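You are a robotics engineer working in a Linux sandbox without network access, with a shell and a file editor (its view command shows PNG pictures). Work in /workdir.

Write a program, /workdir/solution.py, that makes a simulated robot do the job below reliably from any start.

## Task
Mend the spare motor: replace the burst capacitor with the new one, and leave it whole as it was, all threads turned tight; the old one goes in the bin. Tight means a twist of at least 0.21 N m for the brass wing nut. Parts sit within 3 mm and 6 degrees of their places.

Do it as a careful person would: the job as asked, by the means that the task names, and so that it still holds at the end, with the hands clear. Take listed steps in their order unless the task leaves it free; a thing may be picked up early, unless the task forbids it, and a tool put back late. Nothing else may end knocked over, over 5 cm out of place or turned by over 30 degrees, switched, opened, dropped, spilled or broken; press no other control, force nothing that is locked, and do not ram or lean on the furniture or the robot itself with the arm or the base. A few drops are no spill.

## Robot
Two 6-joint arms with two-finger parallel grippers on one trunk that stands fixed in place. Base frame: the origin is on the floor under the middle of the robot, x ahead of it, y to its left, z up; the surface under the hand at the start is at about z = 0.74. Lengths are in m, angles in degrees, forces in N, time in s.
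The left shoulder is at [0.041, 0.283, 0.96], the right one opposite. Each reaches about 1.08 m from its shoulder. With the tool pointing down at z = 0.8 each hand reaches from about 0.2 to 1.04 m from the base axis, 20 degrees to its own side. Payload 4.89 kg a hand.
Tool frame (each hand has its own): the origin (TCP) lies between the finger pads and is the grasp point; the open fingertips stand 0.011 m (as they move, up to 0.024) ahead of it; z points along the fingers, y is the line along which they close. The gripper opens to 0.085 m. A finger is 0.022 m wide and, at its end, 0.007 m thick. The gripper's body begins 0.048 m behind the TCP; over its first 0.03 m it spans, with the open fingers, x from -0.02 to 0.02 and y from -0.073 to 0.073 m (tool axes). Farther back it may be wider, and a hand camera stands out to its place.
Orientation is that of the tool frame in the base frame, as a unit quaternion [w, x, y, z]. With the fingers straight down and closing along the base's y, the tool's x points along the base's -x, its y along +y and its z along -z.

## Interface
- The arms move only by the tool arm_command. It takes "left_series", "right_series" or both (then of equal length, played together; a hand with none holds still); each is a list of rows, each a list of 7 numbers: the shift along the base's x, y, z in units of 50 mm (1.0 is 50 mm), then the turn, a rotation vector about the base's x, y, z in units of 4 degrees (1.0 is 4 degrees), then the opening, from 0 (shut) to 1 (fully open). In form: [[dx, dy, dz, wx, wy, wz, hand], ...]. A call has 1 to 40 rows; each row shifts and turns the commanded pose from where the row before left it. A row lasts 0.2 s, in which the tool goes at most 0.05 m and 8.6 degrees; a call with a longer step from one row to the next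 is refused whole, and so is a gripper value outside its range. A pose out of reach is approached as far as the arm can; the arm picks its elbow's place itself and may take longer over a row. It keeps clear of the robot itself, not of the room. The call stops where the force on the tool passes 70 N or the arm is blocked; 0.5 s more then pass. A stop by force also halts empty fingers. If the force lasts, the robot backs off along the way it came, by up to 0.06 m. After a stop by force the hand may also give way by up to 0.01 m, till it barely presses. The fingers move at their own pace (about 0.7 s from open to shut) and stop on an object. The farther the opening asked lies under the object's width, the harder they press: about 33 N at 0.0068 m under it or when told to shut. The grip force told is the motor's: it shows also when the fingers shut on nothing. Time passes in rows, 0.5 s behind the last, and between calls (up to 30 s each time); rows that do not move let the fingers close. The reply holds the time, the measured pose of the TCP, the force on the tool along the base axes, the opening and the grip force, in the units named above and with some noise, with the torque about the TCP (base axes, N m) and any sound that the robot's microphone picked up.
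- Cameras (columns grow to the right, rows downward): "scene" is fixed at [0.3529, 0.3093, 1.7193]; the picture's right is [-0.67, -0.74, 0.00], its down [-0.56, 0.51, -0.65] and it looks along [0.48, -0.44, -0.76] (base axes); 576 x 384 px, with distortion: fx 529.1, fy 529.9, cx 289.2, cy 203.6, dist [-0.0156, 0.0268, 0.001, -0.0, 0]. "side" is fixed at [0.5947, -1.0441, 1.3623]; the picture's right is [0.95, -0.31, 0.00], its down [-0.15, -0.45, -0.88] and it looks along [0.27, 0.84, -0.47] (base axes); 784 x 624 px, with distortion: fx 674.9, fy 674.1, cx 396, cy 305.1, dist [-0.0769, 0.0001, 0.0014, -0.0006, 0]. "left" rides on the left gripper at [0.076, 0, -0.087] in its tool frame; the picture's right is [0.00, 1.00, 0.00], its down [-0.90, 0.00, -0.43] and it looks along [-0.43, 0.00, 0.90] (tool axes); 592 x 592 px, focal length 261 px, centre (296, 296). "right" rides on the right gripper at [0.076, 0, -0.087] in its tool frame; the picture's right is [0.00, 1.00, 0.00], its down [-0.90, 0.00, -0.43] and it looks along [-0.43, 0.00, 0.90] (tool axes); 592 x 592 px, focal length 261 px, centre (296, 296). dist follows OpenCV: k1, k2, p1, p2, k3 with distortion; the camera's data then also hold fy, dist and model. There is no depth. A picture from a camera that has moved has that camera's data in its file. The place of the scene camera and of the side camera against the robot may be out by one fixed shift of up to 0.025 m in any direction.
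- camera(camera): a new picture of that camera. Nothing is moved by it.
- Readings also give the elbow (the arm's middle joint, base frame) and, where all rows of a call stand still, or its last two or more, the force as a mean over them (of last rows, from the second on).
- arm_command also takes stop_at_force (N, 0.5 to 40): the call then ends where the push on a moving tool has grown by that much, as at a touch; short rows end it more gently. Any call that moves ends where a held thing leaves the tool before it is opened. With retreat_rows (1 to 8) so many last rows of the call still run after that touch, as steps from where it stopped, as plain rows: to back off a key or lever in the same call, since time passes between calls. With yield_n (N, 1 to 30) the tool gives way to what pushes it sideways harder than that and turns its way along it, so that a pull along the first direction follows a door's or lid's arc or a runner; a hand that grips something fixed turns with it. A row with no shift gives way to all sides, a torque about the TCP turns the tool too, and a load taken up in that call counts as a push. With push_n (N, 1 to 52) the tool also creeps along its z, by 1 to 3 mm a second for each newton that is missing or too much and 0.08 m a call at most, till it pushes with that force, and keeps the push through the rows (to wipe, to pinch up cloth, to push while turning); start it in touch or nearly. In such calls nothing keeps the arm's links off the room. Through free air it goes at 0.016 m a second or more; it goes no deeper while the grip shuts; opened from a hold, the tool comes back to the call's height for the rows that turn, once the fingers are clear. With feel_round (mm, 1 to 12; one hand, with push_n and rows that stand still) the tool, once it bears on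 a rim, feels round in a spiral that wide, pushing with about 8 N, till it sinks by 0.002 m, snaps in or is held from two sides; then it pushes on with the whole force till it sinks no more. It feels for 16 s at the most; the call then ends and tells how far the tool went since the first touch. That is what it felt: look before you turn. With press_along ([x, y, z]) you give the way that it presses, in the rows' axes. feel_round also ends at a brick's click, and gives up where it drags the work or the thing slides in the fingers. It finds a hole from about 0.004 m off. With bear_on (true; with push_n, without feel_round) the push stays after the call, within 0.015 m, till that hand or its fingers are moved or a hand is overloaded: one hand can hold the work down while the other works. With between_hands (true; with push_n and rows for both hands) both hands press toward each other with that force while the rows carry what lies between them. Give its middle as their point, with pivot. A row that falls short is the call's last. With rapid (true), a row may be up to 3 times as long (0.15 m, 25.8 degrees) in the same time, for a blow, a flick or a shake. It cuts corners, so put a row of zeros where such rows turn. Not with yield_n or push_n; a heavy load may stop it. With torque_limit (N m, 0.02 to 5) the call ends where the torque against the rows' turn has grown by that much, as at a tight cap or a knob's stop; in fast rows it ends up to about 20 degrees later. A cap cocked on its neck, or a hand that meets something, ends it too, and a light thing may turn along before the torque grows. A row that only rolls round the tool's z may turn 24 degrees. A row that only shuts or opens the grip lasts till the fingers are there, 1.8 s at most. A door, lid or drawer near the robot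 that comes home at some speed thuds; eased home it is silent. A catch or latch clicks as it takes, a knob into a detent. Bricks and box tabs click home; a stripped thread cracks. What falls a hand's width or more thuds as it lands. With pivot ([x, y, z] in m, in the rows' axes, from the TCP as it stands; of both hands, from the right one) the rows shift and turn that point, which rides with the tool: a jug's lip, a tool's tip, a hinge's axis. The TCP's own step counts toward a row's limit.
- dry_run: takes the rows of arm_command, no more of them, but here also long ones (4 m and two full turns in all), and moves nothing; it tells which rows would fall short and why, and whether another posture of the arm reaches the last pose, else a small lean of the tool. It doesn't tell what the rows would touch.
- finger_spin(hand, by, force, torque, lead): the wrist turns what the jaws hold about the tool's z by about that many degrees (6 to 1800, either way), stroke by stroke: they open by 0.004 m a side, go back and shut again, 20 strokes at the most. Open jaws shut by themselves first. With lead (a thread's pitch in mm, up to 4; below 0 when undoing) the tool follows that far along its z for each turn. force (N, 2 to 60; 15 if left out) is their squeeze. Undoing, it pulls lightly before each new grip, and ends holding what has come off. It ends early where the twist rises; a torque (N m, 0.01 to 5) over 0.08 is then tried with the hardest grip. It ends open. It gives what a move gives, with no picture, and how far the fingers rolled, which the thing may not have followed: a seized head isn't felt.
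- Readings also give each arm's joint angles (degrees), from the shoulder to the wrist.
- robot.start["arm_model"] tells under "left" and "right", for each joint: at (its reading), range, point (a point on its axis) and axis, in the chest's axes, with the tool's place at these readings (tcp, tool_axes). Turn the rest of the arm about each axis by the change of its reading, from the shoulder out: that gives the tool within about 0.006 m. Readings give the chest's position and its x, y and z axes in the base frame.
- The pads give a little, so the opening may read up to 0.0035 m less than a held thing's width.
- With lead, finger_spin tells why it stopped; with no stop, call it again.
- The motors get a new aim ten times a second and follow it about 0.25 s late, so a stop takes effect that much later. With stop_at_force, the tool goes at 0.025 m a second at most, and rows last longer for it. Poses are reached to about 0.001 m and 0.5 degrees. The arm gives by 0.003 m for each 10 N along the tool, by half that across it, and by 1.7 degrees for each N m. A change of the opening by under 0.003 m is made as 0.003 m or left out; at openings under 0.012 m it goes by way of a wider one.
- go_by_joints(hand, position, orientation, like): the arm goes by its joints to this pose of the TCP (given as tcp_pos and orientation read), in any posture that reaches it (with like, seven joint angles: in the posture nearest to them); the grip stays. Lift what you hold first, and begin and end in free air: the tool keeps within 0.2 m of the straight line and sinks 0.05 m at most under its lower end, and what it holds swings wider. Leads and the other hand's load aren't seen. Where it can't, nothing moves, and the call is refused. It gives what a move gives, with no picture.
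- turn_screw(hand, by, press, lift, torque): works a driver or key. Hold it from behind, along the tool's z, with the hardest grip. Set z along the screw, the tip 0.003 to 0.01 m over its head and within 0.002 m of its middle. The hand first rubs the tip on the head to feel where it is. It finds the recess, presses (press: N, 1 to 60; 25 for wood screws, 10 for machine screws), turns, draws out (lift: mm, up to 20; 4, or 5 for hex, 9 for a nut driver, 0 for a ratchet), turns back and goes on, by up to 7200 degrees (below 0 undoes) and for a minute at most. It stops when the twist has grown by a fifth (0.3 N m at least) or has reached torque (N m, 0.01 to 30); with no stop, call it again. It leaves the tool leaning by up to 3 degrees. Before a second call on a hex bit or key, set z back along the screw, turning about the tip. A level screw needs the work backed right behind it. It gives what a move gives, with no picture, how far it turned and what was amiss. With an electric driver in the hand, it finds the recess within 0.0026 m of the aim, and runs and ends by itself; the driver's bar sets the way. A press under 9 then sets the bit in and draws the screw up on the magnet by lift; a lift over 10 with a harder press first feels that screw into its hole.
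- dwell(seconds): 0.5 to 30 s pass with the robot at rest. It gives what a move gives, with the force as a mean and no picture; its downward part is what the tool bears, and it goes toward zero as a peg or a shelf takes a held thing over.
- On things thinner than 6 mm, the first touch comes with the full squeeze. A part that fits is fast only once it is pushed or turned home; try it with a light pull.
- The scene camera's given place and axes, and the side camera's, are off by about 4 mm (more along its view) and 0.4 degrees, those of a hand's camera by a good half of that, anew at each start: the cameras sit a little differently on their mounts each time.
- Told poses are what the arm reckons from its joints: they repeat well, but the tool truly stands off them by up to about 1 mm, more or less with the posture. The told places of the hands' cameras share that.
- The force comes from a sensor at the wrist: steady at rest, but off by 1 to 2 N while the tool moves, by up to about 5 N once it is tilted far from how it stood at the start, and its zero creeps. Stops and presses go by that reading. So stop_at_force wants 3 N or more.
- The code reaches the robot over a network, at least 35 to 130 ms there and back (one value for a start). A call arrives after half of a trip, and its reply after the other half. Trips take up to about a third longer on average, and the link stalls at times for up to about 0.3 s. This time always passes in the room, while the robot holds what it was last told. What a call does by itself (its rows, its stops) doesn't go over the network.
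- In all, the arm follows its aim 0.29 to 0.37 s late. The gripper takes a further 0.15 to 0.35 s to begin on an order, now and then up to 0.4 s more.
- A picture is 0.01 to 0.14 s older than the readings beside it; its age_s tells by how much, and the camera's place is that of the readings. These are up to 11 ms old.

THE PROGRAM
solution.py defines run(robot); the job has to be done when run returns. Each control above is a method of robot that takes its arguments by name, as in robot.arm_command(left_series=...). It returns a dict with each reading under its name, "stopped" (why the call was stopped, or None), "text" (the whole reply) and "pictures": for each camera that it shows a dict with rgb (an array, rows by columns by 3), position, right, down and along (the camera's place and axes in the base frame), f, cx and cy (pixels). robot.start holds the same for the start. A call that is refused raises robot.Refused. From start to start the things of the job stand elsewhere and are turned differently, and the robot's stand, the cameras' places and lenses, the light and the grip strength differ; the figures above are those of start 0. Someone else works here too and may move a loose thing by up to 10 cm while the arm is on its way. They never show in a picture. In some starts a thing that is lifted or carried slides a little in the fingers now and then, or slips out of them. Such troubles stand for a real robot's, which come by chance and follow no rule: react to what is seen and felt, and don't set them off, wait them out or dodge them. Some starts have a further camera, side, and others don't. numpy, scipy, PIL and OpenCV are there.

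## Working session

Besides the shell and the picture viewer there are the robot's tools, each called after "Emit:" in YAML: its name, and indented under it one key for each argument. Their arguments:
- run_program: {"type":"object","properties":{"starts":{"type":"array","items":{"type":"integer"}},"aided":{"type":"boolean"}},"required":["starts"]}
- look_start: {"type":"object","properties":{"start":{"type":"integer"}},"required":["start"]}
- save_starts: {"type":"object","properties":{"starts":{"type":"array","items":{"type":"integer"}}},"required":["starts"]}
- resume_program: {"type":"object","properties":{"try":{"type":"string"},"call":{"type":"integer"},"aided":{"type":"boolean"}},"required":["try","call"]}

Start 0 reads:
time: 0.0
left_tcp_pos: [0.5959, 0.2082, 1.1217]
left_orientation: [-0.001, 0.0, 1.0, 0.0]
left_wrist_force: [0.0, -0.2, 0.1]
left_moment: [0.03, 0.0, 0.0]
left_width: 0.0851
left_grip_force: 0.1
left_joint angles: [8.1, 9.3, 0.0, 83.0, 92.2, 90.0, 8.1]
left_elbow: [0.127, 0.403, 1.3789]
right_tcp_pos: [0.6572, -0.3527, 1.085]
right_orientation: [0.001, 0.001, 1.0, -0.002]
right_wrist_force: [0.2, 0.0, 0.1]
right_moment: [0.0, 0.03, 0.0]
right_width: 0.0851
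right_grip_force: 0.0
right_joint angles: [-6.4, 13.1, 0.0, 83.7, 96.9, 90.2, -6.3]
right_elbow: [0.1569, -0.424, 1.374]
chest position: [0.0001, 0.0002, 0.96]
chest axes: [[1.0, -0.0004, 0.0], [0.0004, 1.0, 0.0], [0.0, 0.0, 1.0]]
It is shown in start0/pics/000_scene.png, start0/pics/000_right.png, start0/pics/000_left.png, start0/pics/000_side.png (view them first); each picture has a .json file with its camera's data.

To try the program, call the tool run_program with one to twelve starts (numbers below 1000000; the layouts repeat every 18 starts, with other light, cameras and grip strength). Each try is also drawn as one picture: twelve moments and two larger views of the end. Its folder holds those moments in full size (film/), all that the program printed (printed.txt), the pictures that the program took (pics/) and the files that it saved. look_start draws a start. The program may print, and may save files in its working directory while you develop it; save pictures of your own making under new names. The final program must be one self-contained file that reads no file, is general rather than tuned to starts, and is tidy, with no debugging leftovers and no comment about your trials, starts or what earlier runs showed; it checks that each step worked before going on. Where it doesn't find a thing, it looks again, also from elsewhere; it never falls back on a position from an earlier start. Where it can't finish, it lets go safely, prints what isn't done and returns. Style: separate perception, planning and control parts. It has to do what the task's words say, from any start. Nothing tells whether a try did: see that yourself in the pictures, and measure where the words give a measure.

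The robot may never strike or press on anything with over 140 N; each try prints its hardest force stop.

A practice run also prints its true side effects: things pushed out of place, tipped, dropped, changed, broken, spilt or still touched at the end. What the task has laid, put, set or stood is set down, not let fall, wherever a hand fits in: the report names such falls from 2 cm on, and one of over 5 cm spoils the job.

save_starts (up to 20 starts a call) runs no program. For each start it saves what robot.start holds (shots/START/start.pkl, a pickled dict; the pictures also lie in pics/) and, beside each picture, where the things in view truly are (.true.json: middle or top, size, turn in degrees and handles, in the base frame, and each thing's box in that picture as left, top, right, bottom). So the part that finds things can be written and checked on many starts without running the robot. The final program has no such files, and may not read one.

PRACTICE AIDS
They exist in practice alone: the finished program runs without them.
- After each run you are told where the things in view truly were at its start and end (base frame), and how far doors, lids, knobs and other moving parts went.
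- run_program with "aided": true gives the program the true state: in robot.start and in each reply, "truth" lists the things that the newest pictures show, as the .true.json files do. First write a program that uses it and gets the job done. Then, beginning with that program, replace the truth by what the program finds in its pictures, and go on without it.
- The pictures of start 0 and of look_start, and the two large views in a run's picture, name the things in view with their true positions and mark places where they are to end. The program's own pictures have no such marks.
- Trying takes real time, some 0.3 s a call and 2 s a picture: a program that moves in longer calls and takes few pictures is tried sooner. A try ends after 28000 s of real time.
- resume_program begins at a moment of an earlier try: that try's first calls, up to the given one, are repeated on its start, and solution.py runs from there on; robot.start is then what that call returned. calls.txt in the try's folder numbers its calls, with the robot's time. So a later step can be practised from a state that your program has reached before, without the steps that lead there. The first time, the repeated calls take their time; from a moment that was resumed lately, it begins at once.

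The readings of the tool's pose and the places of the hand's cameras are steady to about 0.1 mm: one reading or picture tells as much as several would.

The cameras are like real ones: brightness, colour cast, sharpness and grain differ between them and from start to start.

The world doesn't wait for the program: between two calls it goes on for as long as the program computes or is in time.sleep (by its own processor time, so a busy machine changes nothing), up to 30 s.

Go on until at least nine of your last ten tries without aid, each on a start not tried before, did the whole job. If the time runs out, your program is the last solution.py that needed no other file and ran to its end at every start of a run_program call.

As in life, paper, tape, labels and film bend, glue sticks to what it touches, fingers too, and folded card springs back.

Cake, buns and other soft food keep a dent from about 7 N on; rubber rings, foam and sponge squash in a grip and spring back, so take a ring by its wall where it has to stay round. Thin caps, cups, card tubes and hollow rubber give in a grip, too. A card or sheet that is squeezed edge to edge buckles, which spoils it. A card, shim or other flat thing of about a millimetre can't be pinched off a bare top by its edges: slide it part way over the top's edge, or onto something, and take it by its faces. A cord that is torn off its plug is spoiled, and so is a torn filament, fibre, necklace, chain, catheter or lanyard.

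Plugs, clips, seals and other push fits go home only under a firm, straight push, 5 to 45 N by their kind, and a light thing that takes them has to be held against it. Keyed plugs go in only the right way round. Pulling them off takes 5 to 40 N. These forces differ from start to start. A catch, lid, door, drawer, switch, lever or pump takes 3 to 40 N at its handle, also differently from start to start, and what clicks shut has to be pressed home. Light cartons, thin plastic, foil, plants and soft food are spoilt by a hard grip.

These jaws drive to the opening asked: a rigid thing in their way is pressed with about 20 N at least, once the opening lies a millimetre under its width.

```bash
cd /workdir; ls -laR . | head -50; for f in start0/pics/*.json; do echo $f; cat $f; echo; done; nproc; free -g; python3 -V; python3 -c "import cv2, numpy, scipy; print(cv2.__version__, numpy.__version__, scipy.__version__)"; pip list 2>/dev/null
```

```text
.:
total 16
drwxr-xr-x  4 agent agent 4096 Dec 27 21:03 .
drwxr-xr-x 22 root  root  4096 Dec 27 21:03 ..
drwxr-xr-x  2 agent agent 4096 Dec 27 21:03 pics
drwxr-xr-x  3 agent agent 4096 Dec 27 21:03 start0

./pics:
total 8
drwxr-xr-x 2 agent agent 4096 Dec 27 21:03 .
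drwxr-xr-x 4 agent agent 4096 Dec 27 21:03 ..

./start0:
total 12
drwxr-xr-x 3 agent agent 4096 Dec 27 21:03 .
drwxr-xr-x 4 agent agent 4096 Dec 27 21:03 ..
drwxr-xr-x 2 agent agent 4096 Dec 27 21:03 pics

./start0/pics:
total 2056
drwxr-xr-x 2 agent agent   4096 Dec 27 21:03 .
drwxr-xr-x 3 agent agent   4096 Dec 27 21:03 ..
-rw-r--r-- 1 agent agent    191 Jan  1  1970 000_left.json
-rw-r--r-- 1 agent agent 525438 Jan  1  1970 000_left.png
-rw-r--r-- 1 agent agent    198 Jan  1  1970 000_right.json
-rw-r--r-- 1 agent agent 437767 Jan  1  1970 000_right.png
-rw-r--r-- 1 agent agent    273 Jan  1  1970 000_scene.json
-rw-r--r-- 1 agent agent 323007 Jan  1  1970 000_scene.png
-rw-r--r-- 1 agent agent    278 Jan  1  1970 000_side.json
-rw-r--r-- 1 agent agent 789198 Jan  1  1970 000_side.png
start0/pics/000_left.json
{"position": [0.5212, 0.2088, 1.2092], "right": [-0.0009, 1.0, -0.0], "down": [0.903, 0.0008, 0.4296], "along": [0.4296, 0.0005, -0.903], "f": 260.7, "cx": 296.0, "cy": 296.0, "age_s": 0.033}
start0/pics/000_right.json
{"position": [0.5808, -0.3525, 1.1718], "right": [-0.0002, 1.0, -0.0027], "down": [0.9022, 0.0013, 0.4314], "along": [0.4314, -0.0023, -0.9022], "f": 260.7, "cx": 296.0, "cy": 296.0, "age_s": 0.049}
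start0/pics/000_scene.json
{"position": [0.3529, 0.3093, 1.7193], "right": [-0.6741, -0.7386, 0.0], "down": [-0.5594, 0.5106, -0.653], "along": [0.4823, -0.4402, -0.7574], "f": 529.1, "cx": 289.2, "cy": 203.6, "fy": 529.9, "dist": [-0.0156, 0.0268, 0.001, -0.0, 0], "model": "radial", "age_s": 0.067}
start0/pics/000_side.json
{"position": [0.5947, -1.0441, 1.3623], "right": [0.9509, -0.3094, 0.0], "down": [-0.1465, -0.4502, -0.8808], "along": [0.2725, 0.8376, -0.4734], "f": 674.9, "cx": 396.0, "cy": 305.1, "fy": 674.1, "dist": [-0.0769, 0.0001, 0.0014, -0.0006, 0], "model": "radial", "age_s": 0.123}
2
               total        used        free      shared  buff/cache   available
Mem:               3           0           3           0           0           3
Swap:              0           0           0
Python 3.13.15
4.12.0 2.3.5 1.16.1
```

View /workdir/start0/pics/000_scene.png

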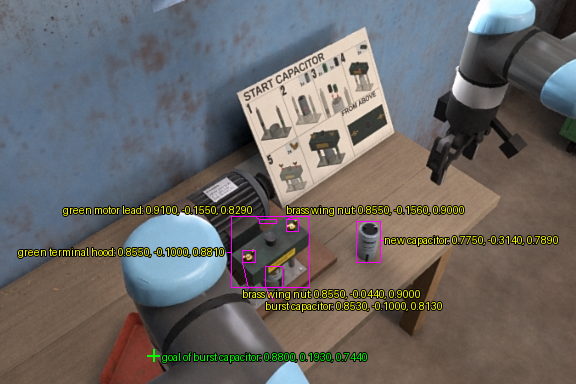

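View /workdir/start0/pics/000_right.png

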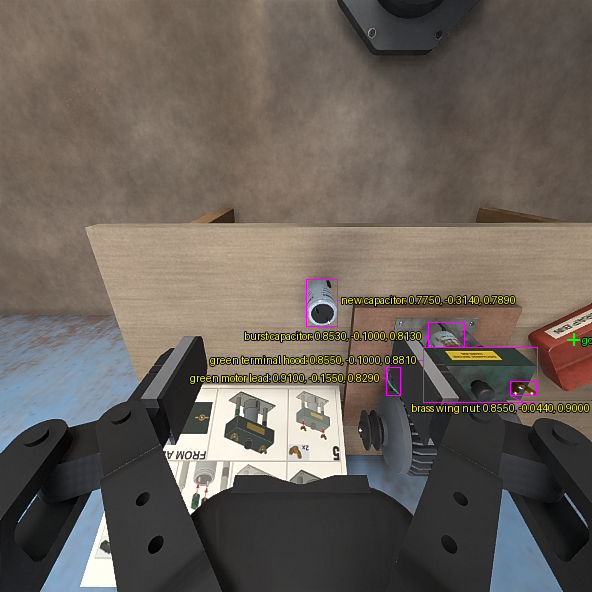

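View /workdir/start0/pics/000_left.png

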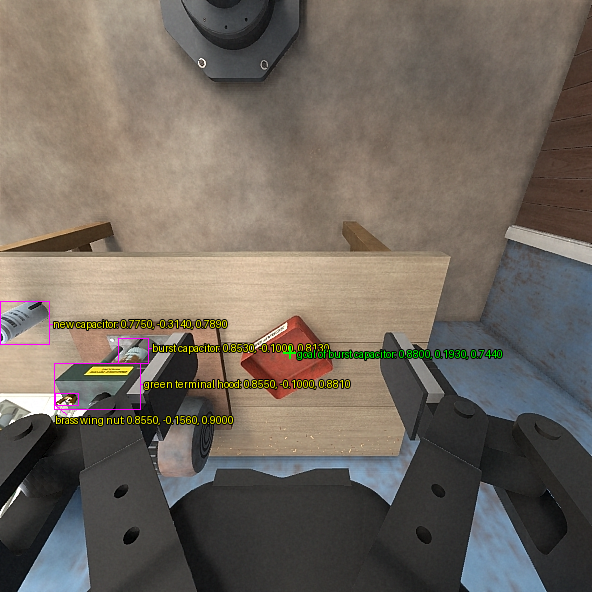

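View /workdir/start0/pics/000_side.png

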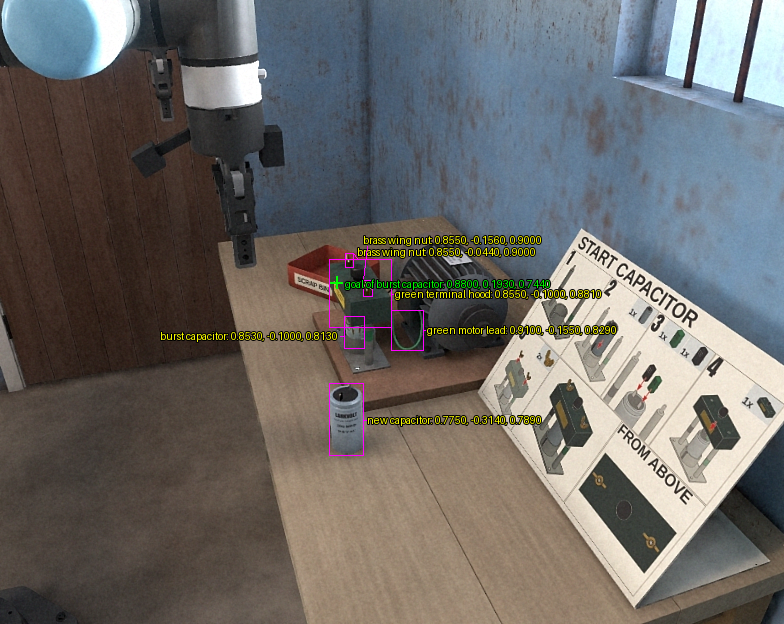

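Emit:
save_starts:
  starts: [0,1,2,3,4,5,6,7,8,9,10,11,12,13,14,15,16,17]

```text
shots/0: start.pkl, pics/000_scene.true.json, pics/000_right.true.json, pics/000_left.true.json, pics/000_side.true.json
shots/1: start.pkl, pics/000_scene.true.json, pics/000_right.true.json, pics/000_left.true.json, pics/000_side.true.json
shots/2: start.pkl, pics/000_scene.true.json, pics/000_right.true.json, pics/000_left.true.json, pics/000_side.true.json
shots/3: start.pkl, pics/000_scene.true.json, pics/000_right.true.json, pics/000_left.true.json, pics/000_side.true.json
shots/4: start.pkl, pics/000_scene.true.json, pics/000_right.true.json, pics/000_left.true.json, pics/000_side.true.json
shots/5: start.pkl, pics/000_scene.true.json, pics/000_right.true.json, pics/000_left.true.json, pics/000_side.true.json
shots/6: start.pkl, pics/000_scene.true.json, pics/000_right.true.json, pics/000_left.true.json, pics/000_side.true.json
shots/7: start.pkl, pics/000_scene.true.json, pics/000_right.true.json, pics/000_left.true.json, pics/000_side.true.json
shots/8: start.pkl, pics/000_scene.true.json, pics/000_right.true.json, pics/000_left.true.json, pics/000_side.true.json
shots/9: start.pkl, pics/000_scene.true.json, pics/000_right.true.json, pics/000_left.true.json, pics/000_side.true.json
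shots/10: start.pkl, pics/000_scene.true.json, pics/000_right.true.json, pics/000_left.true.json, pics/000_side.true.json
shots/11: start.pkl, pics/000_scene.true.json, pics/000_right.true.json, pics/000_left.true.json, pics/000_side.true.json
shots/12: start.pkl, pics/000_scene.true.json, pics/000_right.true.json, pics/000_left.true.json, pics/000_side.true.json
shots/13: start.pkl, pics/000_scene.true.json, pics/000_right.true.json, pics/000_left.true.json, pics/000_side.true.json
shots/14: start.pkl, pics/000_scene.true.json, pics/000_right.true.json, pics/000_left.true.json, pics/000_side.true.json
shots/15: start.pkl, pics/000_scene.true.json, pics/000_right.true.json, pics/000_left.true.json, pics/000_side.true.json
shots/16: start.pkl, pics/000_scene.true.json, pics/000_right.true.json, pics/000_left.true.json, pics/000_side.true.json
shots/17: start.pkl, pics/000_scene.true.json, pics/000_right.true.json, pics/000_left.true.json, pics/000_side.true.json
```

```bash
cd /workdir; ls shots/0 shots/0/pics; for c in scene right left side; do echo $c; cat shots/0/pics/000_$c.true.json; echo; done; python3 -c "
import pickle
s=pickle.load(open('shots/0/start.pkl','rb'))
for k,v in s.items():
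    if k=='pictures':
        for c,p in v.items(): print(c,{a:(b if a!='rgb' else b.shape) for a,b in p.items()})
    else: print(k,':',v)
"
```

```text
shots/0:
pics
start.pkl

shots/0/pics:
000_left.json
000_left.png
000_left.true.json
000_right.json
000_right.png
000_right.true.json
000_scene.json
000_scene.png
000_scene.true.json
000_side.json
000_side.png
000_side.true.json
scene
{"time_s": 0.0, "things": [{"name": "new capacitor", "centre": [0.775, -0.314, 0.789], "size": [0.045, 0.049, 0.098], "yaw": -133.0, "tilt": 0, "foot_top_z": [0.74, 0.838], "box": [356, 221, 380, 262]}, {"name": "green terminal hood", "centre": [0.855, -0.1, 0.881], "size": [0.148, 0.064, 0.066], "yaw": -90.0, "tilt": 0, "foot_top_z": [0.848, 0.914], "box": [231, 216, 309, 287]}, {"name": "brass wing nut", "centre": [0.855, -0.044, 0.9], "size": [0.03, 0.013, 0.018], "yaw": -90.0, "tilt": 0, "foot_top_z": [0.891, 0.909], "box": [242, 250, 255, 262]}, {"name": "brass wing nut", "centre": [0.855, -0.156, 0.9], "size": [0.03, 0.013, 0.018], "yaw": -90.0, "tilt": 0, "foot_top_z": [0.891, 0.909], "box": [286, 219, 298, 231]}, {"name": "burst capacitor", "centre": [0.853, -0.1, 0.813], "size": [0.045, 0.049, 0.098], "yaw": -90.0, "tilt": 0, "foot_top_z": [0.764, 0.862], "box": [265, 266, 282, 287]}, {"name": "scrap tray", "top": [0.88, 0.193, 0.744], "size": [0.144, 0.124], "yaw": -54.0}, {"name": "green motor lead", "centre": [0.91, -0.155, 0.829], "corners": [[0.929, -0.187, 0.808], [0.945, -0.14, 0.84], [0.864, -0.112, 0.86], [0.864, -0.112, 0.86]], "top_z": 0.86, "box": [259, 219, 276, 223]}]}
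right
{"time_s": 0.0, "things": [{"name": "new capacitor", "centre": [0.775, -0.314, 0.789], "size": [0.045, 0.049, 0.098], "yaw": -133.0, "tilt": 0, "foot_top_z": [0.74, 0.838], "box": [306, 279, 337, 326]}, {"name": "green terminal hood", "centre": [0.855, -0.1, 0.881], "size": [0.148, 0.064, 0.066], "yaw": -90.0, "tilt": 0, "foot_top_z": [0.848, 0.914], "box": [423, 347, 537, 402]}, {"name": "brass wing nut", "centre": [0.855, -0.044, 0.9], "size": [0.03, 0.013, 0.018], "yaw": -90.0, "tilt": 0, "foot_top_z": [0.891, 0.909], "box": [510, 381, 536, 395]}, {"name": "brass wing nut", "centre": [0.855, -0.156, 0.9], "size": [0.03, 0.013, 0.018], "yaw": -90.0, "tilt": 0, "foot_top_z": [0.891, 0.909]}, {"name": "burst capacitor", "centre": [0.853, -0.1, 0.813], "size": [0.045, 0.049, 0.098], "yaw": -90.0, "tilt": 0, "foot_top_z": [0.764, 0.862], "box": [428, 322, 464, 347]}, {"name": "scrap tray", "top": [0.88, 0.193, 0.744], "size": [0.144, 0.124], "yaw": -54.0}, {"name": "green motor lead", "centre": [0.91, -0.155, 0.829], "corners": [[0.929, -0.187, 0.808], [0.945, -0.14, 0.84], [0.864, -0.112, 0.86], [0.864, -0.112, 0.86]], "top_z": 0.86, "box": [386, 367, 400, 395]}]}
left
{"time_s": 0.0, "things": [{"name": "new capacitor", "centre": [0.775, -0.314, 0.789], "size": [0.045, 0.049, 0.098], "yaw": -133.0, "tilt": 0, "foot_top_z": [0.74, 0.838], "box": [0, 301, 49, 344]}, {"name": "green terminal hood", "centre": [0.855, -0.1, 0.881], "size": [0.148, 0.064, 0.066], "yaw": -90.0, "tilt": 0, "foot_top_z": [0.848, 0.914], "box": [54, 363, 140, 409]}, {"name": "brass wing nut", "centre": [0.855, -0.044, 0.9], "size": [0.03, 0.013, 0.018], "yaw": -90.0, "tilt": 0, "foot_top_z": [0.891, 0.909]}, {"name": "brass wing nut", "centre": [0.855, -0.156, 0.9], "size": [0.03, 0.013, 0.018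], "yaw": -90.0, "tilt": 0, "foot_top_z": [0.891, 0.909], "box": [55, 393, 78, 405]}, {"name": "burst capacitor", "centre": [0.853, -0.1, 0.813], "size": [0.045, 0.049, 0.098], "yaw": -90.0, "tilt": 0, "foot_top_z": [0.764, 0.862], "box": [118, 338, 148, 363]}, {"name": "scrap tray", "top": [0.88, 0.193, 0.744], "size": [0.144, 0.124], "yaw": -54.0}, {"name": "green motor lead", "centre": [0.91, -0.155, 0.829], "corners": [[0.929, -0.187, 0.808], [0.945, -0.14, 0.84], [0.864, -0.112, 0.86], [0.864, -0.112, 0.86]], "top_z": 0.86}]}
side
{"time_s": 0.0, "things": [{"name": "new capacitor", "centre": [0.775, -0.314, 0.789], "size": [0.045, 0.049, 0.098], "yaw": -133.0, "tilt": 0, "foot_top_z": [0.74, 0.838], "box": [329, 383, 363, 455]}, {"name": "green terminal hood", "centre": [0.855, -0.1, 0.881], "size": [0.148, 0.064, 0.066], "yaw": -90.0, "tilt": 0, "foot_top_z": [0.848, 0.914], "box": [329, 259, 391, 327]}, {"name": "brass wing nut", "centre": [0.855, -0.044, 0.9], "size": [0.03, 0.013, 0.018], "yaw": -90.0, "tilt": 0, "foot_top_z": [0.891, 0.909], "box": [345, 253, 353, 267]}, {"name": "brass wing nut", "centre": [0.855, -0.156, 0.9], "size": [0.03, 0.013, 0.018], "yaw": -90.0, "tilt": 0, "foot_top_z": [0.891, 0.909], "box": [363, 280, 372, 296]}, {"name": "burst capacitor", "centre": [0.853, -0.1, 0.813], "size": [0.045, 0.049, 0.098], "yaw": -90.0, "tilt": 0, "foot_top_z": [0.764, 0.862], "box": [344, 316, 364, 348]}, {"name": "scrap tray", "top": [0.88, 0.193, 0.744], "size": [0.144, 0.124], "yaw": -54.0}, {"name": "green motor lead", "centre": [0.91, -0.155, 0.829], "corners": [[0.929, -0.187, 0.808], [0.945, -0.14, 0.84], [0.864, -0.112, 0.86], [0.864, -0.112, 0.86]], "top_z": 0.86, "box": [391, 310, 423, 350]}]}
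stopped : None
text : time: 0.0
left_tcp_pos: [0.5959, 0.2082, 1.1217]
left_orientation: [-0.001, 0.0, 1.0, 0.0]
left_wrist_force: [0.0, -0.2, 0.1]
left_moment: [0.03, 0.0, 0.0]
left_width: 0.0851
left_grip_force: 0.1
left_joint angles: [8.1, 9.3, 0.0, 83.0, 92.2, 90.0, 8.1]
left_elbow: [0.127, 0.403, 1.3789]
right_tcp_pos: [0.6572, -0.3527, 1.085]
right_orientation: [0.001, 0.001, 1.0, -0.002]
right_wrist_force: [0.2, 0.0, 0.1]
right_moment: [0.0, 0.03, 0.0]
right_width: 0.0851
right_grip_force: 0.0
right_joint angles: [-6.4, 13.1, 0.0, 83.7, 96.9, 90.2, -6.3]
right_elbow: [0.1569, -0.424, 1.374]
chest position: [0.0001, 0.0002, 0.96]
chest axes: [[1.0, -0.0004, 0.0], [0.0004, 1.0, 0.0], [0.0, 0.0, 1.0]]
time : 0.0
left_tcp_pos : [0.5959, 0.2082, 1.1217]
left_orientation : [-0.001, 0.0, 1.0, 0.0]
left_wrist_force : [0.0, -0.2, 0.1]
left_moment : [0.03, 0.0, 0.0]
left_width : 0.0851
left_grip_force : 0.1
left_joint angles : [8.1, 9.3, 0.0, 83.0, 92.2, 90.0, 8.1]
left_elbow : [0.127, 0.403, 1.3789]
right_tcp_pos : [0.6572, -0.3527, 1.085]
right_orientation : [0.001, 0.001, 1.0, -0.002]
right_wrist_force : [0.2, 0.0, 0.1]
right_moment : [0.0, 0.03, 0.0]
right_width : 0.0851
right_grip_force : 0.0
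right_joint angles : [-6.4, 13.1, 0.0, 83.7, 96.9, 90.2, -6.3]
right_elbow : [0.1569, -0.424, 1.374]
chest position : [0.0001, 0.0002, 0.96]
chest axes : [[1.0, -0.0004, 0.0], [0.0004, 1.0, 0.0], [0.0, 0.0, 1.0]]
scene {'position': array([0.3529, 0.3093, 1.7193]), 'right': array([-0.6741, -0.7386,  0.    ]), 'down': array([-0.5594,  0.5106, -0.653 ]), 'along': array([ 0.4823, -0.4402, -0.7574]), 'f': 529.1, 'cx': 289.2, 'cy': 203.6, 'fy': 529.9, 'dist': array([-0.0156,  0.0268,  0.001 , -0.    ,  0.    ]), 'model': 'radial', 'age_s': 0.067, 'rgb': (384, 576, 3)}
right {'position': array([ 0.5808, -0.3525,  1.1718]), 'right': array([-2.0e-04,  1.0e+00, -2.7e-03]), 'down': array([0.9022, 0.0013, 0.4314]), 'along': array([ 0.4314, -0.0023, -0.9022]), 'f': 260.7, 'cx': 296.0, 'cy': 296.0, 'age_s': 0.049, 'rgb': (592, 592, 3)}
left {'position': array([0.5212, 0.2088, 1.2092]), 'right': array([-9.e-04,  1.e+00, -0.e+00]), 'down': array([9.030e-01, 8.000e-04, 4.296e-01]), 'along': array([ 4.296e-01,  5.000e-04, -9.030e-01]), 'f': 260.7, 'cx': 296.0, 'cy': 296.0, 'age_s': 0.033, 'rgb': (592, 592, 3)}
side {'position': array([ 0.5947, -1.0441,  1.3623]), 'right': array([ 0.9509, -0.3094,  0.    ]), 'down': array([-0.1465, -0.4502, -0.8808]), 'along': array([ 0.2725,  0.8376, -0.4734]), 'f': 674.9, 'cx': 396.0, 'cy': 305.1, 'fy': 674.1, 'dist': array([-0.0769,  0.0001,  0.0014, -0.0006,  0.    ]), 'model': 'radial', 'age_s': 0.123, 'rgb': (624, 784, 3)}
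arm_model : {'left': {'at': [8.06, 9.28, 0.01, 83.02, 92.25, 89.97, 8.08], 'range': [[-170.0, 170.0], [-95.0, 112.0], [0.0, 0.0], [2.0, 164.0], [-66.0, 273.0], [-170.0, 170.0], [-175.0, 175.0]], 'point': [[0.06, 0.42, 0.0], [0.0407, 0.2834, 0.0], [0.0407, 0.2834, 0.0], [0.1269, 0.4035, 0.4194], [0.5147, 0.3485, 0.4037], [0.4969, 0.2228, 0.4037], [0.5958, 0.2087, 0.3037]], 'axis': [[0.0, 0.0, -1.0], [0.1402, 0.9901, 0.0], [0.0, 0.0, 0.0], [0.1402, 0.9901, 0.0], [-0.1402, -0.9901, 0.0], [0.9901, -0.1402, -0.0008], [0.0009, 0.0004, 1.0]], 'slides': [False, False, False, False, False, False, False], 'tcp': [0.5957, 0.2087, 0.1616], 'tool_axes': [[-1.0, -0.0003, 0.0009], [-0.0003, 1.0, -0.0004], [-0.0009, -0.0004, -1.0]]}, 'right': {'at': [-6.37, 13.14, 0.0, 83.71, 96.93, 90.16, -6.33], 'range': [[-170.0, 170.0], [-95.0, 112.0], [0.0, 0.0], [2.0, 164.0], [-66.0, 273.0], [-170.0, 170.0], [-175.0, 175.0]], 'point': [[0.06, -0.42, 0.0], [0.0753, -0.2829, 0.0], [0.0753, -0.2829, 0.0], [0.1568, -0.4238, 0.4139], [0.5436, -0.4669, 0.3671], [0.5577, -0.3407, 0.3671], [0.6572, -0.3521, 0.2672]], 'axis': [[0.0, 0.0, 1.0], [0.1109, 0.9938, 0.0], [0.0, 0.0, 0.0], [0.1109, 0.9938, 0.0], [-0.1109, -0.9938, 0.0], [-0.9938, 0.1109, -0.0013], [0.001, -0.003, -1.0]], 'slides': [False, False, False, False, False, False, False], 'tcp': [0.6573, -0.3525, 0.1251], 'tool_axes': [[-1.0, 0.0006, -0.001], [0.0006, 1.0, -0.003], [0.001, -0.003, -1.0]]}}
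```

```bash
cd /workdir; mkdir -p v; cat > show.py <<'E'
import json,glob,pickle
for i in range(18):
    d={}
    s=pickle.load(open(f'shots/{i}/start.pkl','rb'))
    for f in sorted(glob.glob(f'shots/{i}/pics/*.true.json')):
        for t in json.load(open(f))['things']:
            d[(t['name'],tuple(t.get('centre',t.get('top'))))]=t
    print('---',i,list(s['pictures']),s['left_tcp_pos'],s['right_tcp_pos'],s['chest position'])
    for k,t in sorted(d.items()):
        print('   ',k,t.get('size'),t.get('yaw'),t.get('foot_top_z'),t.get('corners',''))
E
python3 show.py
python3 -c "
import cv2,numpy as np
for c in ['scene','side']:
    ims=[cv2.resize(cv2.imread(f'shots/{i}/pics/000_{c}.png'),(576,400)) for i in range(18)]
    for k in range(2):
        cv2.imwrite(f'v/{c}{k}.png',np.vstack([np.hstack(ims[k*9+r*3:k*9+r*3+3]) for r in range(3)]))
"
```

```text
--- 0 ['scene', 'right', 'left', 'side'] [0.5959, 0.2082, 1.1217] [0.6572, -0.3527, 1.085] [0.0001, 0.0002, 0.96]
    ('brass wing nut', (0.855, -0.156, 0.9)) [0.03, 0.013, 0.018] -90.0 [0.891, 0.909] 
    ('brass wing nut', (0.855, -0.044, 0.9)) [0.03, 0.013, 0.018] -90.0 [0.891, 0.909] 
    ('burst capacitor', (0.853, -0.1, 0.813)) [0.045, 0.049, 0.098] -90.0 [0.764, 0.862] 
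    ('green motor lead', (0.91, -0.155, 0.829)) None None None [[0.929, -0.187, 0.808], [0.945, -0.14, 0.84], [0.864, -0.112, 0.86], [0.864, -0.112, 0.86]]
    ('green terminal hood', (0.855, -0.1, 0.881)) [0.148, 0.064, 0.066] -90.0 [0.848, 0.914] 
    ('new capacitor', (0.775, -0.314, 0.789)) [0.045, 0.049, 0.098] -133.0 [0.74, 0.838] 
    ('scrap tray', (0.88, 0.193, 0.744)) [0.144, 0.124] -54.0 None 
--- 1 ['scene', 'right', 'left', 'side'] [0.4544, 0.1351, 1.1922] [0.5736, -0.2678, 1.1396] [-0.0001, 0.0001, 0.9599]
    ('brass wing nut', (0.855, -0.156, 0.9)) [0.03, 0.013, 0.018] -90.0 [0.891, 0.909] 
    ('brass wing nut', (0.855, -0.044, 0.9)) [0.03, 0.013, 0.018] -90.0 [0.891, 0.909] 
    ('burst capacitor', (0.853, -0.1, 0.813)) [0.045, 0.049, 0.098] -90.0 [0.764, 0.862] 
    ('green terminal hood', (0.855, -0.1, 0.881)) [0.148, 0.064, 0.066] -90.0 [0.848, 0.914] 
    ('new capacitor', (0.736, -0.424, 0.789)) [0.045, 0.049, 0.098] 159.0 [0.74, 0.838] 
    ('scrap tray', (0.835, 0.188, 0.744)) [0.144, 0.124] -117.0 None 
--- 2 ['scene', 'right', 'left', 'side'] [0.5558, 0.2613, 1.1777] [0.5149, -0.2216, 1.1257] [-0.0002, 0.0, 0.9599]
    ('brass wing nut', (0.755, -0.056, 0.9)) [0.03, 0.013, 0.018] -90.0 [0.891, 0.909] 
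    ('brass wing nut', (0.755, 0.056, 0.9)) [0.03, 0.013, 0.018] -90.0 [0.891, 0.909] 
    ('burst capacitor', (0.753, 0.0, 0.813)) [0.045, 0.049, 0.098] -90.0 [0.764, 0.862] 
    ('green motor lead', (0.81, -0.055, 0.829)) None None None [[0.829, -0.087, 0.808], [0.845, -0.04, 0.84], [0.764, -0.012, 0.86], [0.764, -0.012, 0.86]]
    ('green terminal hood', (0.755, 0.0, 0.881)) [0.148, 0.064, 0.066] -90.0 [0.848, 0.914] 
    ('new capacitor', (0.748, -0.175, 0.789)) [0.045, 0.049, 0.098] -61.0 [0.74, 0.838] 
    ('scrap tray', (0.809, 0.324, 0.744)) [0.144, 0.124] -87.0 None 
--- 3 ['scene', 'right', 'left', 'side'] [0.5518, 0.0964, 1.1193] [0.637, -0.4215, 1.1364] [-0.0001, 0.0, 0.96]
    ('bin', (0.689, 0.131, 0.765)) [0.15, 0.13, 0.05] -62.0 [0.74, 0.79] 
    ('black motor lead', (0.81, -0.095, 0.829)) None None None [[0.764, -0.138, 0.86], [0.845, -0.11, 0.84], [0.829, -0.063, 0.808], [0.764, -0.138, 0.86]]
    ('brass wing nut', (0.755, -0.206, 0.9)) [0.03, 0.013, 0.018] -90.0 [0.891, 0.909] 
    ('brass wing nut', (0.755, -0.094, 0.9)) [0.03, 0.013, 0.018] -90.0 [0.891, 0.909] 
    ('burst capacitor', (0.753, -0.15, 0.813)) [0.045, 0.049, 0.098] -90.0 [0.764, 0.862] 
    ('green motor lead', (0.81, -0.205, 0.829)) None None None [[0.829, -0.237, 0.808], [0.845, -0.19, 0.84], [0.764, -0.162, 0.86], [0.764, -0.162, 0.86]]
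    ('green terminal hood', (0.755, -0.15, 0.881)) [0.148, 0.064, 0.066] -90.0 [0.848, 0.914] 
    ('new capacitor', (0.647, -0.218, 0.789)) [0.045, 0.049, 0.098] 30.0 [0.74, 0.838] 
    ('scrap tray', (0.689, 0.131, 0.744)) [0.144, 0.124] -62.0 None 
--- 4 ['scene', 'right', 'left', 'side'] [0.5352, 0.1672, 1.1329] [0.6334, -0.3629, 1.1326] [-0.0001, 0.0, 0.9599]
    ('black motor lead', (0.81, 0.004, 0.829)) None None None [[0.764, -0.038, 0.86], [0.845, -0.01, 0.84], [0.829, 0.037, 0.808], [0.764, -0.038, 0.86]]
    ('brass wing nut', (0.755, -0.106, 0.9)) [0.03, 0.013, 0.018] -90.0 [0.891, 0.909] 
    ('brass wing nut', (0.755, 0.006, 0.9)) [0.03, 0.013, 0.018] -90.0 [0.891, 0.909] 
    ('burst capacitor', (0.753, -0.05, 0.813)) [0.045, 0.049, 0.098] -90.0 [0.764, 0.862] 
    ('green motor lead', (0.81, -0.105, 0.829)) None None None [[0.829, -0.137, 0.808], [0.845, -0.09, 0.84], [0.764, -0.062, 0.86], [0.764, -0.062, 0.86]]
    ('green terminal hood', (0.755, -0.05, 0.881)) [0.148, 0.064, 0.066] -90.0 [0.848, 0.914] 
    ('new capacitor', (0.8, -0.256, 0.789)) [0.045, 0.049, 0.098] -29.0 [0.74, 0.838] 
    ('scrap tray', (0.838, 0.278, 0.744)) [0.144, 0.124] -89.0 None 
--- 5 ['scene', 'right', 'left', 'side'] [0.6363, 0.3527, 1.1273] [0.5302, -0.183, 1.1337] [-0.0, -0.0, 0.96]
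    ('brass wing nut', (0.805, -0.056, 0.9)) [0.03, 0.013, 0.018] -90.0 [0.891, 0.909] 
    ('brass wing nut', (0.805, 0.056, 0.9)) [0.03, 0.013, 0.018] -90.0 [0.891, 0.909] 
    ('burst capacitor', (0.803, 0.0, 0.813)) [0.045, 0.049, 0.098] -90.0 [0.764, 0.862] 
    ('green terminal hood', (0.805, 0.0, 0.881)) [0.148, 0.064, 0.066] -90.0 [0.848, 0.914] 
    ('new capacitor', (0.866, -0.261, 0.789)) [0.045, 0.049, 0.098] -113.0 [0.74, 0.838] 
    ('scrap tray', (0.937, 0.271, 0.744)) [0.144, 0.124] -113.0 None 
--- 6 ['scene', 'right', 'left', 'side'] [0.5315, 0.1771, 1.1388] [0.5242, -0.1981, 1.1648] [-0.0, -0.0, 0.96]
    ('brass wing nut', (0.755, -0.106, 0.9)) [0.03, 0.013, 0.018] -90.0 [0.891, 0.909] 
    ('brass wing nut', (0.755, 0.006, 0.9)) [0.03, 0.013, 0.018] -90.0 [0.891, 0.909] 
    ('burst capacitor', (0.753, -0.05, 0.813)) [0.045, 0.049, 0.098] -90.0 [0.764, 0.862] 
    ('green terminal hood', (0.755, -0.05, 0.881)) [0.148, 0.064, 0.066] -90.0 [0.848, 0.914] 
    ('new capacitor', (0.616, -0.158, 0.789)) [0.045, 0.049, 0.098] 143.0 [0.74, 0.838] 
    ('scrap tray', (0.744, 0.282, 0.744)) [0.144, 0.124] -57.0 None 
--- 7 ['scene', 'right', 'left', 'side'] [0.6001, 0.1361, 1.1071] [0.5092, -0.234, 1.1551] [-0.0002, -0.0001, 0.9601]
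    ('bin', (0.815, 0.179, 0.765)) [0.15, 0.13, 0.05] -100.0 [0.74, 0.79] 
    ('black motor lead', (0.86, -0.046, 0.829)) None None None [[0.814, -0.088, 0.86], [0.895, -0.06, 0.84], [0.879, -0.013, 0.808], [0.814, -0.088, 0.86]]
    ('brass wing nut', (0.805, -0.156, 0.9)) [0.03, 0.013, 0.018] -90.0 [0.891, 0.909] 
    ('brass wing nut', (0.805, -0.044, 0.9)) [0.03, 0.013, 0.018] -90.0 [0.891, 0.909] 
    ('burst capacitor', (0.803, -0.1, 0.813)) [0.045, 0.049, 0.098] -90.0 [0.764, 0.862] 
    ('green terminal hood', (0.805, -0.1, 0.881)) [0.148, 0.064, 0.066] -90.0 [0.848, 0.914] 
    ('new capacitor', (0.725, -0.314, 0.789)) [0.045, 0.049, 0.098] -18.0 [0.74, 0.838] 
    ('scrap tray', (0.815, 0.179, 0.744)) [0.144, 0.124] -100.0 None 
--- 8 ['scene', 'right', 'left', 'side'] [0.5272, 0.1898, 1.1442] [0.5024, -0.2504, 1.1598] [-0.0001, -0.0002, 0.9599]
    ('brass wing nut', (0.755, -0.156, 0.9)) [0.03, 0.013, 0.018] -90.0 [0.891, 0.909] 
    ('brass wing nut', (0.755, -0.044, 0.9)) [0.03, 0.013, 0.018] -90.0 [0.891, 0.909] 
    ('burst capacitor', (0.753, -0.1, 0.813)) [0.045, 0.049, 0.098] -90.0 [0.764, 0.862] 
    ('green terminal hood', (0.755, -0.1, 0.881)) [0.148, 0.064, 0.066] -90.0 [0.848, 0.914] 
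    ('new capacitor', (0.662, -0.042, 0.789)) [0.045, 0.049, 0.098] -46.0 [0.74, 0.838] 
    ('scrap tray', (0.841, 0.245, 0.744)) [0.144, 0.124] -112.0 None 
--- 9 ['scene', 'right', 'left', 'side'] [0.5416, 0.1448, 1.0846] [0.5214, -0.2056, 1.1919] [-0.0002, -0.0, 0.9601]
    ('black motor lead', (0.81, 0.004, 0.829)) None None None [[0.764, -0.038, 0.86], [0.845, -0.01, 0.84], [0.829, 0.037, 0.808], [0.764, -0.038, 0.86]]
    ('brass wing nut', (0.755, -0.106, 0.9)) [0.03, 0.013, 0.018] -90.0 [0.891, 0.909] 
    ('brass wing nut', (0.755, 0.006, 0.9)) [0.03, 0.013, 0.018] -90.0 [0.891, 0.909] 
    ('burst capacitor', (0.753, -0.05, 0.813)) [0.045, 0.049, 0.098] -90.0 [0.764, 0.862] 
    ('green motor lead', (0.81, -0.105, 0.829)) None None None [[0.829, -0.137, 0.808], [0.845, -0.09, 0.84], [0.764, -0.062, 0.86], [0.764, -0.062, 0.86]]
    ('green terminal hood', (0.755, -0.05, 0.881)) [0.148, 0.064, 0.066] -90.0 [0.848, 0.914] 
    ('new capacitor', (0.728, -0.283, 0.789)) [0.045, 0.049, 0.098] 179.0 [0.74, 0.838] 
    ('scrap tray', (0.864, 0.227, 0.744)) [0.144, 0.124] -113.0 None 
--- 10 ['scene', 'right', 'left', 'side'] [0.5117, 0.2283, 1.1382] [0.5734, -0.1836, 1.0942] [-0.0, -0.0001, 0.9601]
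    ('brass wing nut', (0.805, -0.056, 0.9)) [0.03, 0.013, 0.018] -90.0 [0.891, 0.909] 
    ('brass wing nut', (0.805, 0.056, 0.9)) [0.03, 0.013, 0.018] -90.0 [0.891, 0.909] 
    ('burst capacitor', (0.803, 0.0, 0.813)) [0.045, 0.049, 0.098] -90.0 [0.764, 0.862] 
    ('green motor lead', (0.86, -0.055, 0.829)) None None None [[0.879, -0.087, 0.808], [0.895, -0.04, 0.84], [0.814, -0.012, 0.86], [0.814, -0.012, 0.86]]
    ('green terminal hood', (0.805, 0.0, 0.881)) [0.148, 0.064, 0.066] -90.0 [0.848, 0.914] 
    ('new capacitor', (0.726, -0.028, 0.789)) [0.045, 0.049, 0.098] -70.0 [0.74, 0.838] 
    ('scrap tray', (0.905, 0.336, 0.744)) [0.144, 0.124] -71.0 None 
--- 11 ['scene', 'right', 'left', 'side'] [0.6096, 0.3522, 1.1579] [0.5161, -0.2193, 1.155] [-0.0001, -0.0002, 0.96]
    ('brass wing nut', (0.855, -0.056, 0.9)) [0.03, 0.013, 0.018] -90.0 [0.891, 0.909] 
    ('brass wing nut', (0.855, 0.056, 0.9)) [0.03, 0.013, 0.018] -90.0 [0.891, 0.909] 
    ('burst capacitor', (0.853, 0.0, 0.813)) [0.045, 0.049, 0.098] -90.0 [0.764, 0.862] 
    ('green terminal hood', (0.855, 0.0, 0.881)) [0.148, 0.064, 0.066] -90.0 [0.848, 0.914] 
    ('new capacitor', (0.731, 0.032, 0.789)) [0.045, 0.049, 0.098] 160.0 [0.74, 0.838] 
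    ('scrap tray', (0.928, 0.32, 0.744)) [0.144, 0.124] -111.0 None 
--- 12 ['scene', 'right', 'left', 'side'] [0.5403, 0.1497, 1.0898] [0.5247, -0.3363, 1.1316] [0.0001, -0.0, 0.96]
    ('bin', (0.799, 0.121, 0.765)) [0.15, 0.13, 0.05] -103.0 [0.74, 0.79] 
    ('brass wing nut', (0.855, -0.206, 0.9)) [0.03, 0.013, 0.018] -90.0 [0.891, 0.909] 
    ('brass wing nut', (0.855, -0.094, 0.9)) [0.03, 0.013, 0.018] -90.0 [0.891, 0.909] 
    ('burst capacitor', (0.853, -0.15, 0.813)) [0.045, 0.049, 0.098] -90.0 [0.764, 0.862] 
    ('green terminal hood', (0.855, -0.15, 0.881)) [0.148, 0.064, 0.066] -90.0 [0.848, 0.914] 
    ('new capacitor', (0.884, -0.492, 0.789)) [0.045, 0.049, 0.098] -114.0 [0.74, 0.838] 
    ('scrap tray', (0.799, 0.121, 0.744)) [0.144, 0.124] -103.0 None 
--- 13 ['scene', 'right', 'left', 'side'] [0.6341, 0.296, 1.0998] [0.5988, -0.3313, 1.1611] [-0.0, 0.0, 0.9599]
    ('bin', (0.797, 0.296, 0.765)) [0.15, 0.13, 0.05] -99.0 [0.74, 0.79] 
    ('black motor lead', (0.81, 0.004, 0.829)) None None None [[0.764, -0.038, 0.86], [0.845, -0.01, 0.84], [0.829, 0.037, 0.808], [0.764, -0.038, 0.86]]
    ('brass wing nut', (0.755, -0.106, 0.9)) [0.03, 0.013, 0.018] -90.0 [0.891, 0.909] 
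    ('brass wing nut', (0.755, 0.006, 0.9)) [0.03, 0.013, 0.018] -90.0 [0.891, 0.909] 
    ('burst capacitor', (0.753, -0.05, 0.813)) [0.045, 0.049, 0.098] -90.0 [0.764, 0.862] 
    ('green terminal hood', (0.755, -0.05, 0.881)) [0.148, 0.064, 0.066] -90.0 [0.848, 0.914] 
    ('new capacitor', (0.691, -0.275, 0.789)) [0.045, 0.049, 0.098] -169.0 [0.74, 0.838] 
    ('scrap tray', (0.797, 0.296, 0.744)) [0.144, 0.124] -99.0 None 
--- 14 ['scene', 'right', 'left', 'side'] [0.5477, 0.1179, 1.0848] [0.5582, -0.3356, 1.1778] [0.0, 0.0, 0.9601]
    ('black motor lead', (0.86, -0.046, 0.829)) None None None [[0.814, -0.088, 0.86], [0.895, -0.06, 0.84], [0.879, -0.013, 0.808], [0.814, -0.088, 0.86]]
    ('brass wing nut', (0.805, -0.156, 0.9)) [0.03, 0.013, 0.018] -90.0 [0.891, 0.909] 
    ('brass wing nut', (0.805, -0.044, 0.9)) [0.03, 0.013, 0.018] -90.0 [0.891, 0.909] 
    ('burst capacitor', (0.803, -0.1, 0.813)) [0.045, 0.049, 0.098] -90.0 [0.764, 0.862] 
    ('green terminal hood', (0.805, -0.1, 0.881)) [0.148, 0.064, 0.066] -90.0 [0.848, 0.914] 
    ('new capacitor', (0.816, -0.417, 0.789)) [0.045, 0.049, 0.098] 102.0 [0.74, 0.838] 
    ('scrap tray', (0.913, 0.185, 0.744)) [0.144, 0.124] -116.0 None 
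--- 15 ['scene', 'right', 'left', 'side'] [0.6568, 0.3294, 1.1053] [0.4961, -0.2603, 1.1727] [-0.0, -0.0001, 0.9601]
    ('bin', (0.873, 0.293, 0.765)) [0.15, 0.13, 0.05] -67.0 [0.74, 0.79] 
    ('brass wing nut', (0.855, -0.106, 0.9)) [0.03, 0.013, 0.018] -90.0 [0.891, 0.909] 
    ('brass wing nut', (0.855, 0.006, 0.9)) [0.03, 0.013, 0.018] -90.0 [0.891, 0.909] 
    ('burst capacitor', (0.853, -0.05, 0.813)) [0.045, 0.049, 0.098] -90.0 [0.764, 0.862] 
    ('green terminal hood', (0.855, -0.05, 0.881)) [0.148, 0.064, 0.066] -90.0 [0.848, 0.914] 
    ('new capacitor', (0.86, -0.283, 0.789)) [0.045, 0.049, 0.098] 135.0 [0.74, 0.838] 
    ('scrap tray', (0.873, 0.293, 0.744)) [0.144, 0.124] -67.0 None 
--- 16 ['scene', 'right', 'left', 'side'] [0.5084, 0.2355, 1.1573] [0.5274, -0.1886, 1.1062] [-0.0001, -0.0001, 0.9599]
    ('brass wing nut', (0.805, -0.056, 0.9)) [0.03, 0.013, 0.018] -90.0 [0.891, 0.909] 
    ('brass wing nut', (0.805, 0.056, 0.9)) [0.03, 0.013, 0.018] -90.0 [0.891, 0.909] 
    ('burst capacitor', (0.803, 0.0, 0.813)) [0.045, 0.049, 0.098] -90.0 [0.764, 0.862] 
    ('green terminal hood', (0.805, 0.0, 0.881)) [0.148, 0.064, 0.066] -90.0 [0.848, 0.914] 
    ('new capacitor', (0.691, -0.169, 0.789)) [0.045, 0.049, 0.098] 101.0 [0.74, 0.838] 
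    ('scrap tray', (0.932, 0.327, 0.744)) [0.144, 0.124] -105.0 None 
--- 17 ['scene', 'right', 'left', 'side'] [0.5152, 0.2208, 1.1513] [0.5279, -0.1892, 1.1828] [-0.0001, 0.0001, 0.9602]
    ('brass wing nut', (0.855, -0.006, 0.9)) [0.03, 0.013, 0.018] -90.0 [0.891, 0.909] 
    ('brass wing nut', (0.855, 0.106, 0.9)) [0.03, 0.013, 0.018] -90.0 [0.891, 0.909] 
    ('burst capacitor', (0.853, 0.05, 0.813)) [0.045, 0.049, 0.098] -90.0 [0.764, 0.862] 
    ('green terminal hood', (0.855, 0.05, 0.881)) [0.148, 0.064, 0.066] -90.0 [0.848, 0.914] 
    ('new capacitor', (0.855, -0.218, 0.789)) [0.045, 0.049, 0.098] -103.0 [0.74, 0.838] 
    ('scrap tray', (0.868, 0.364, 0.744)) [0.144, 0.124] -96.0 None 
```

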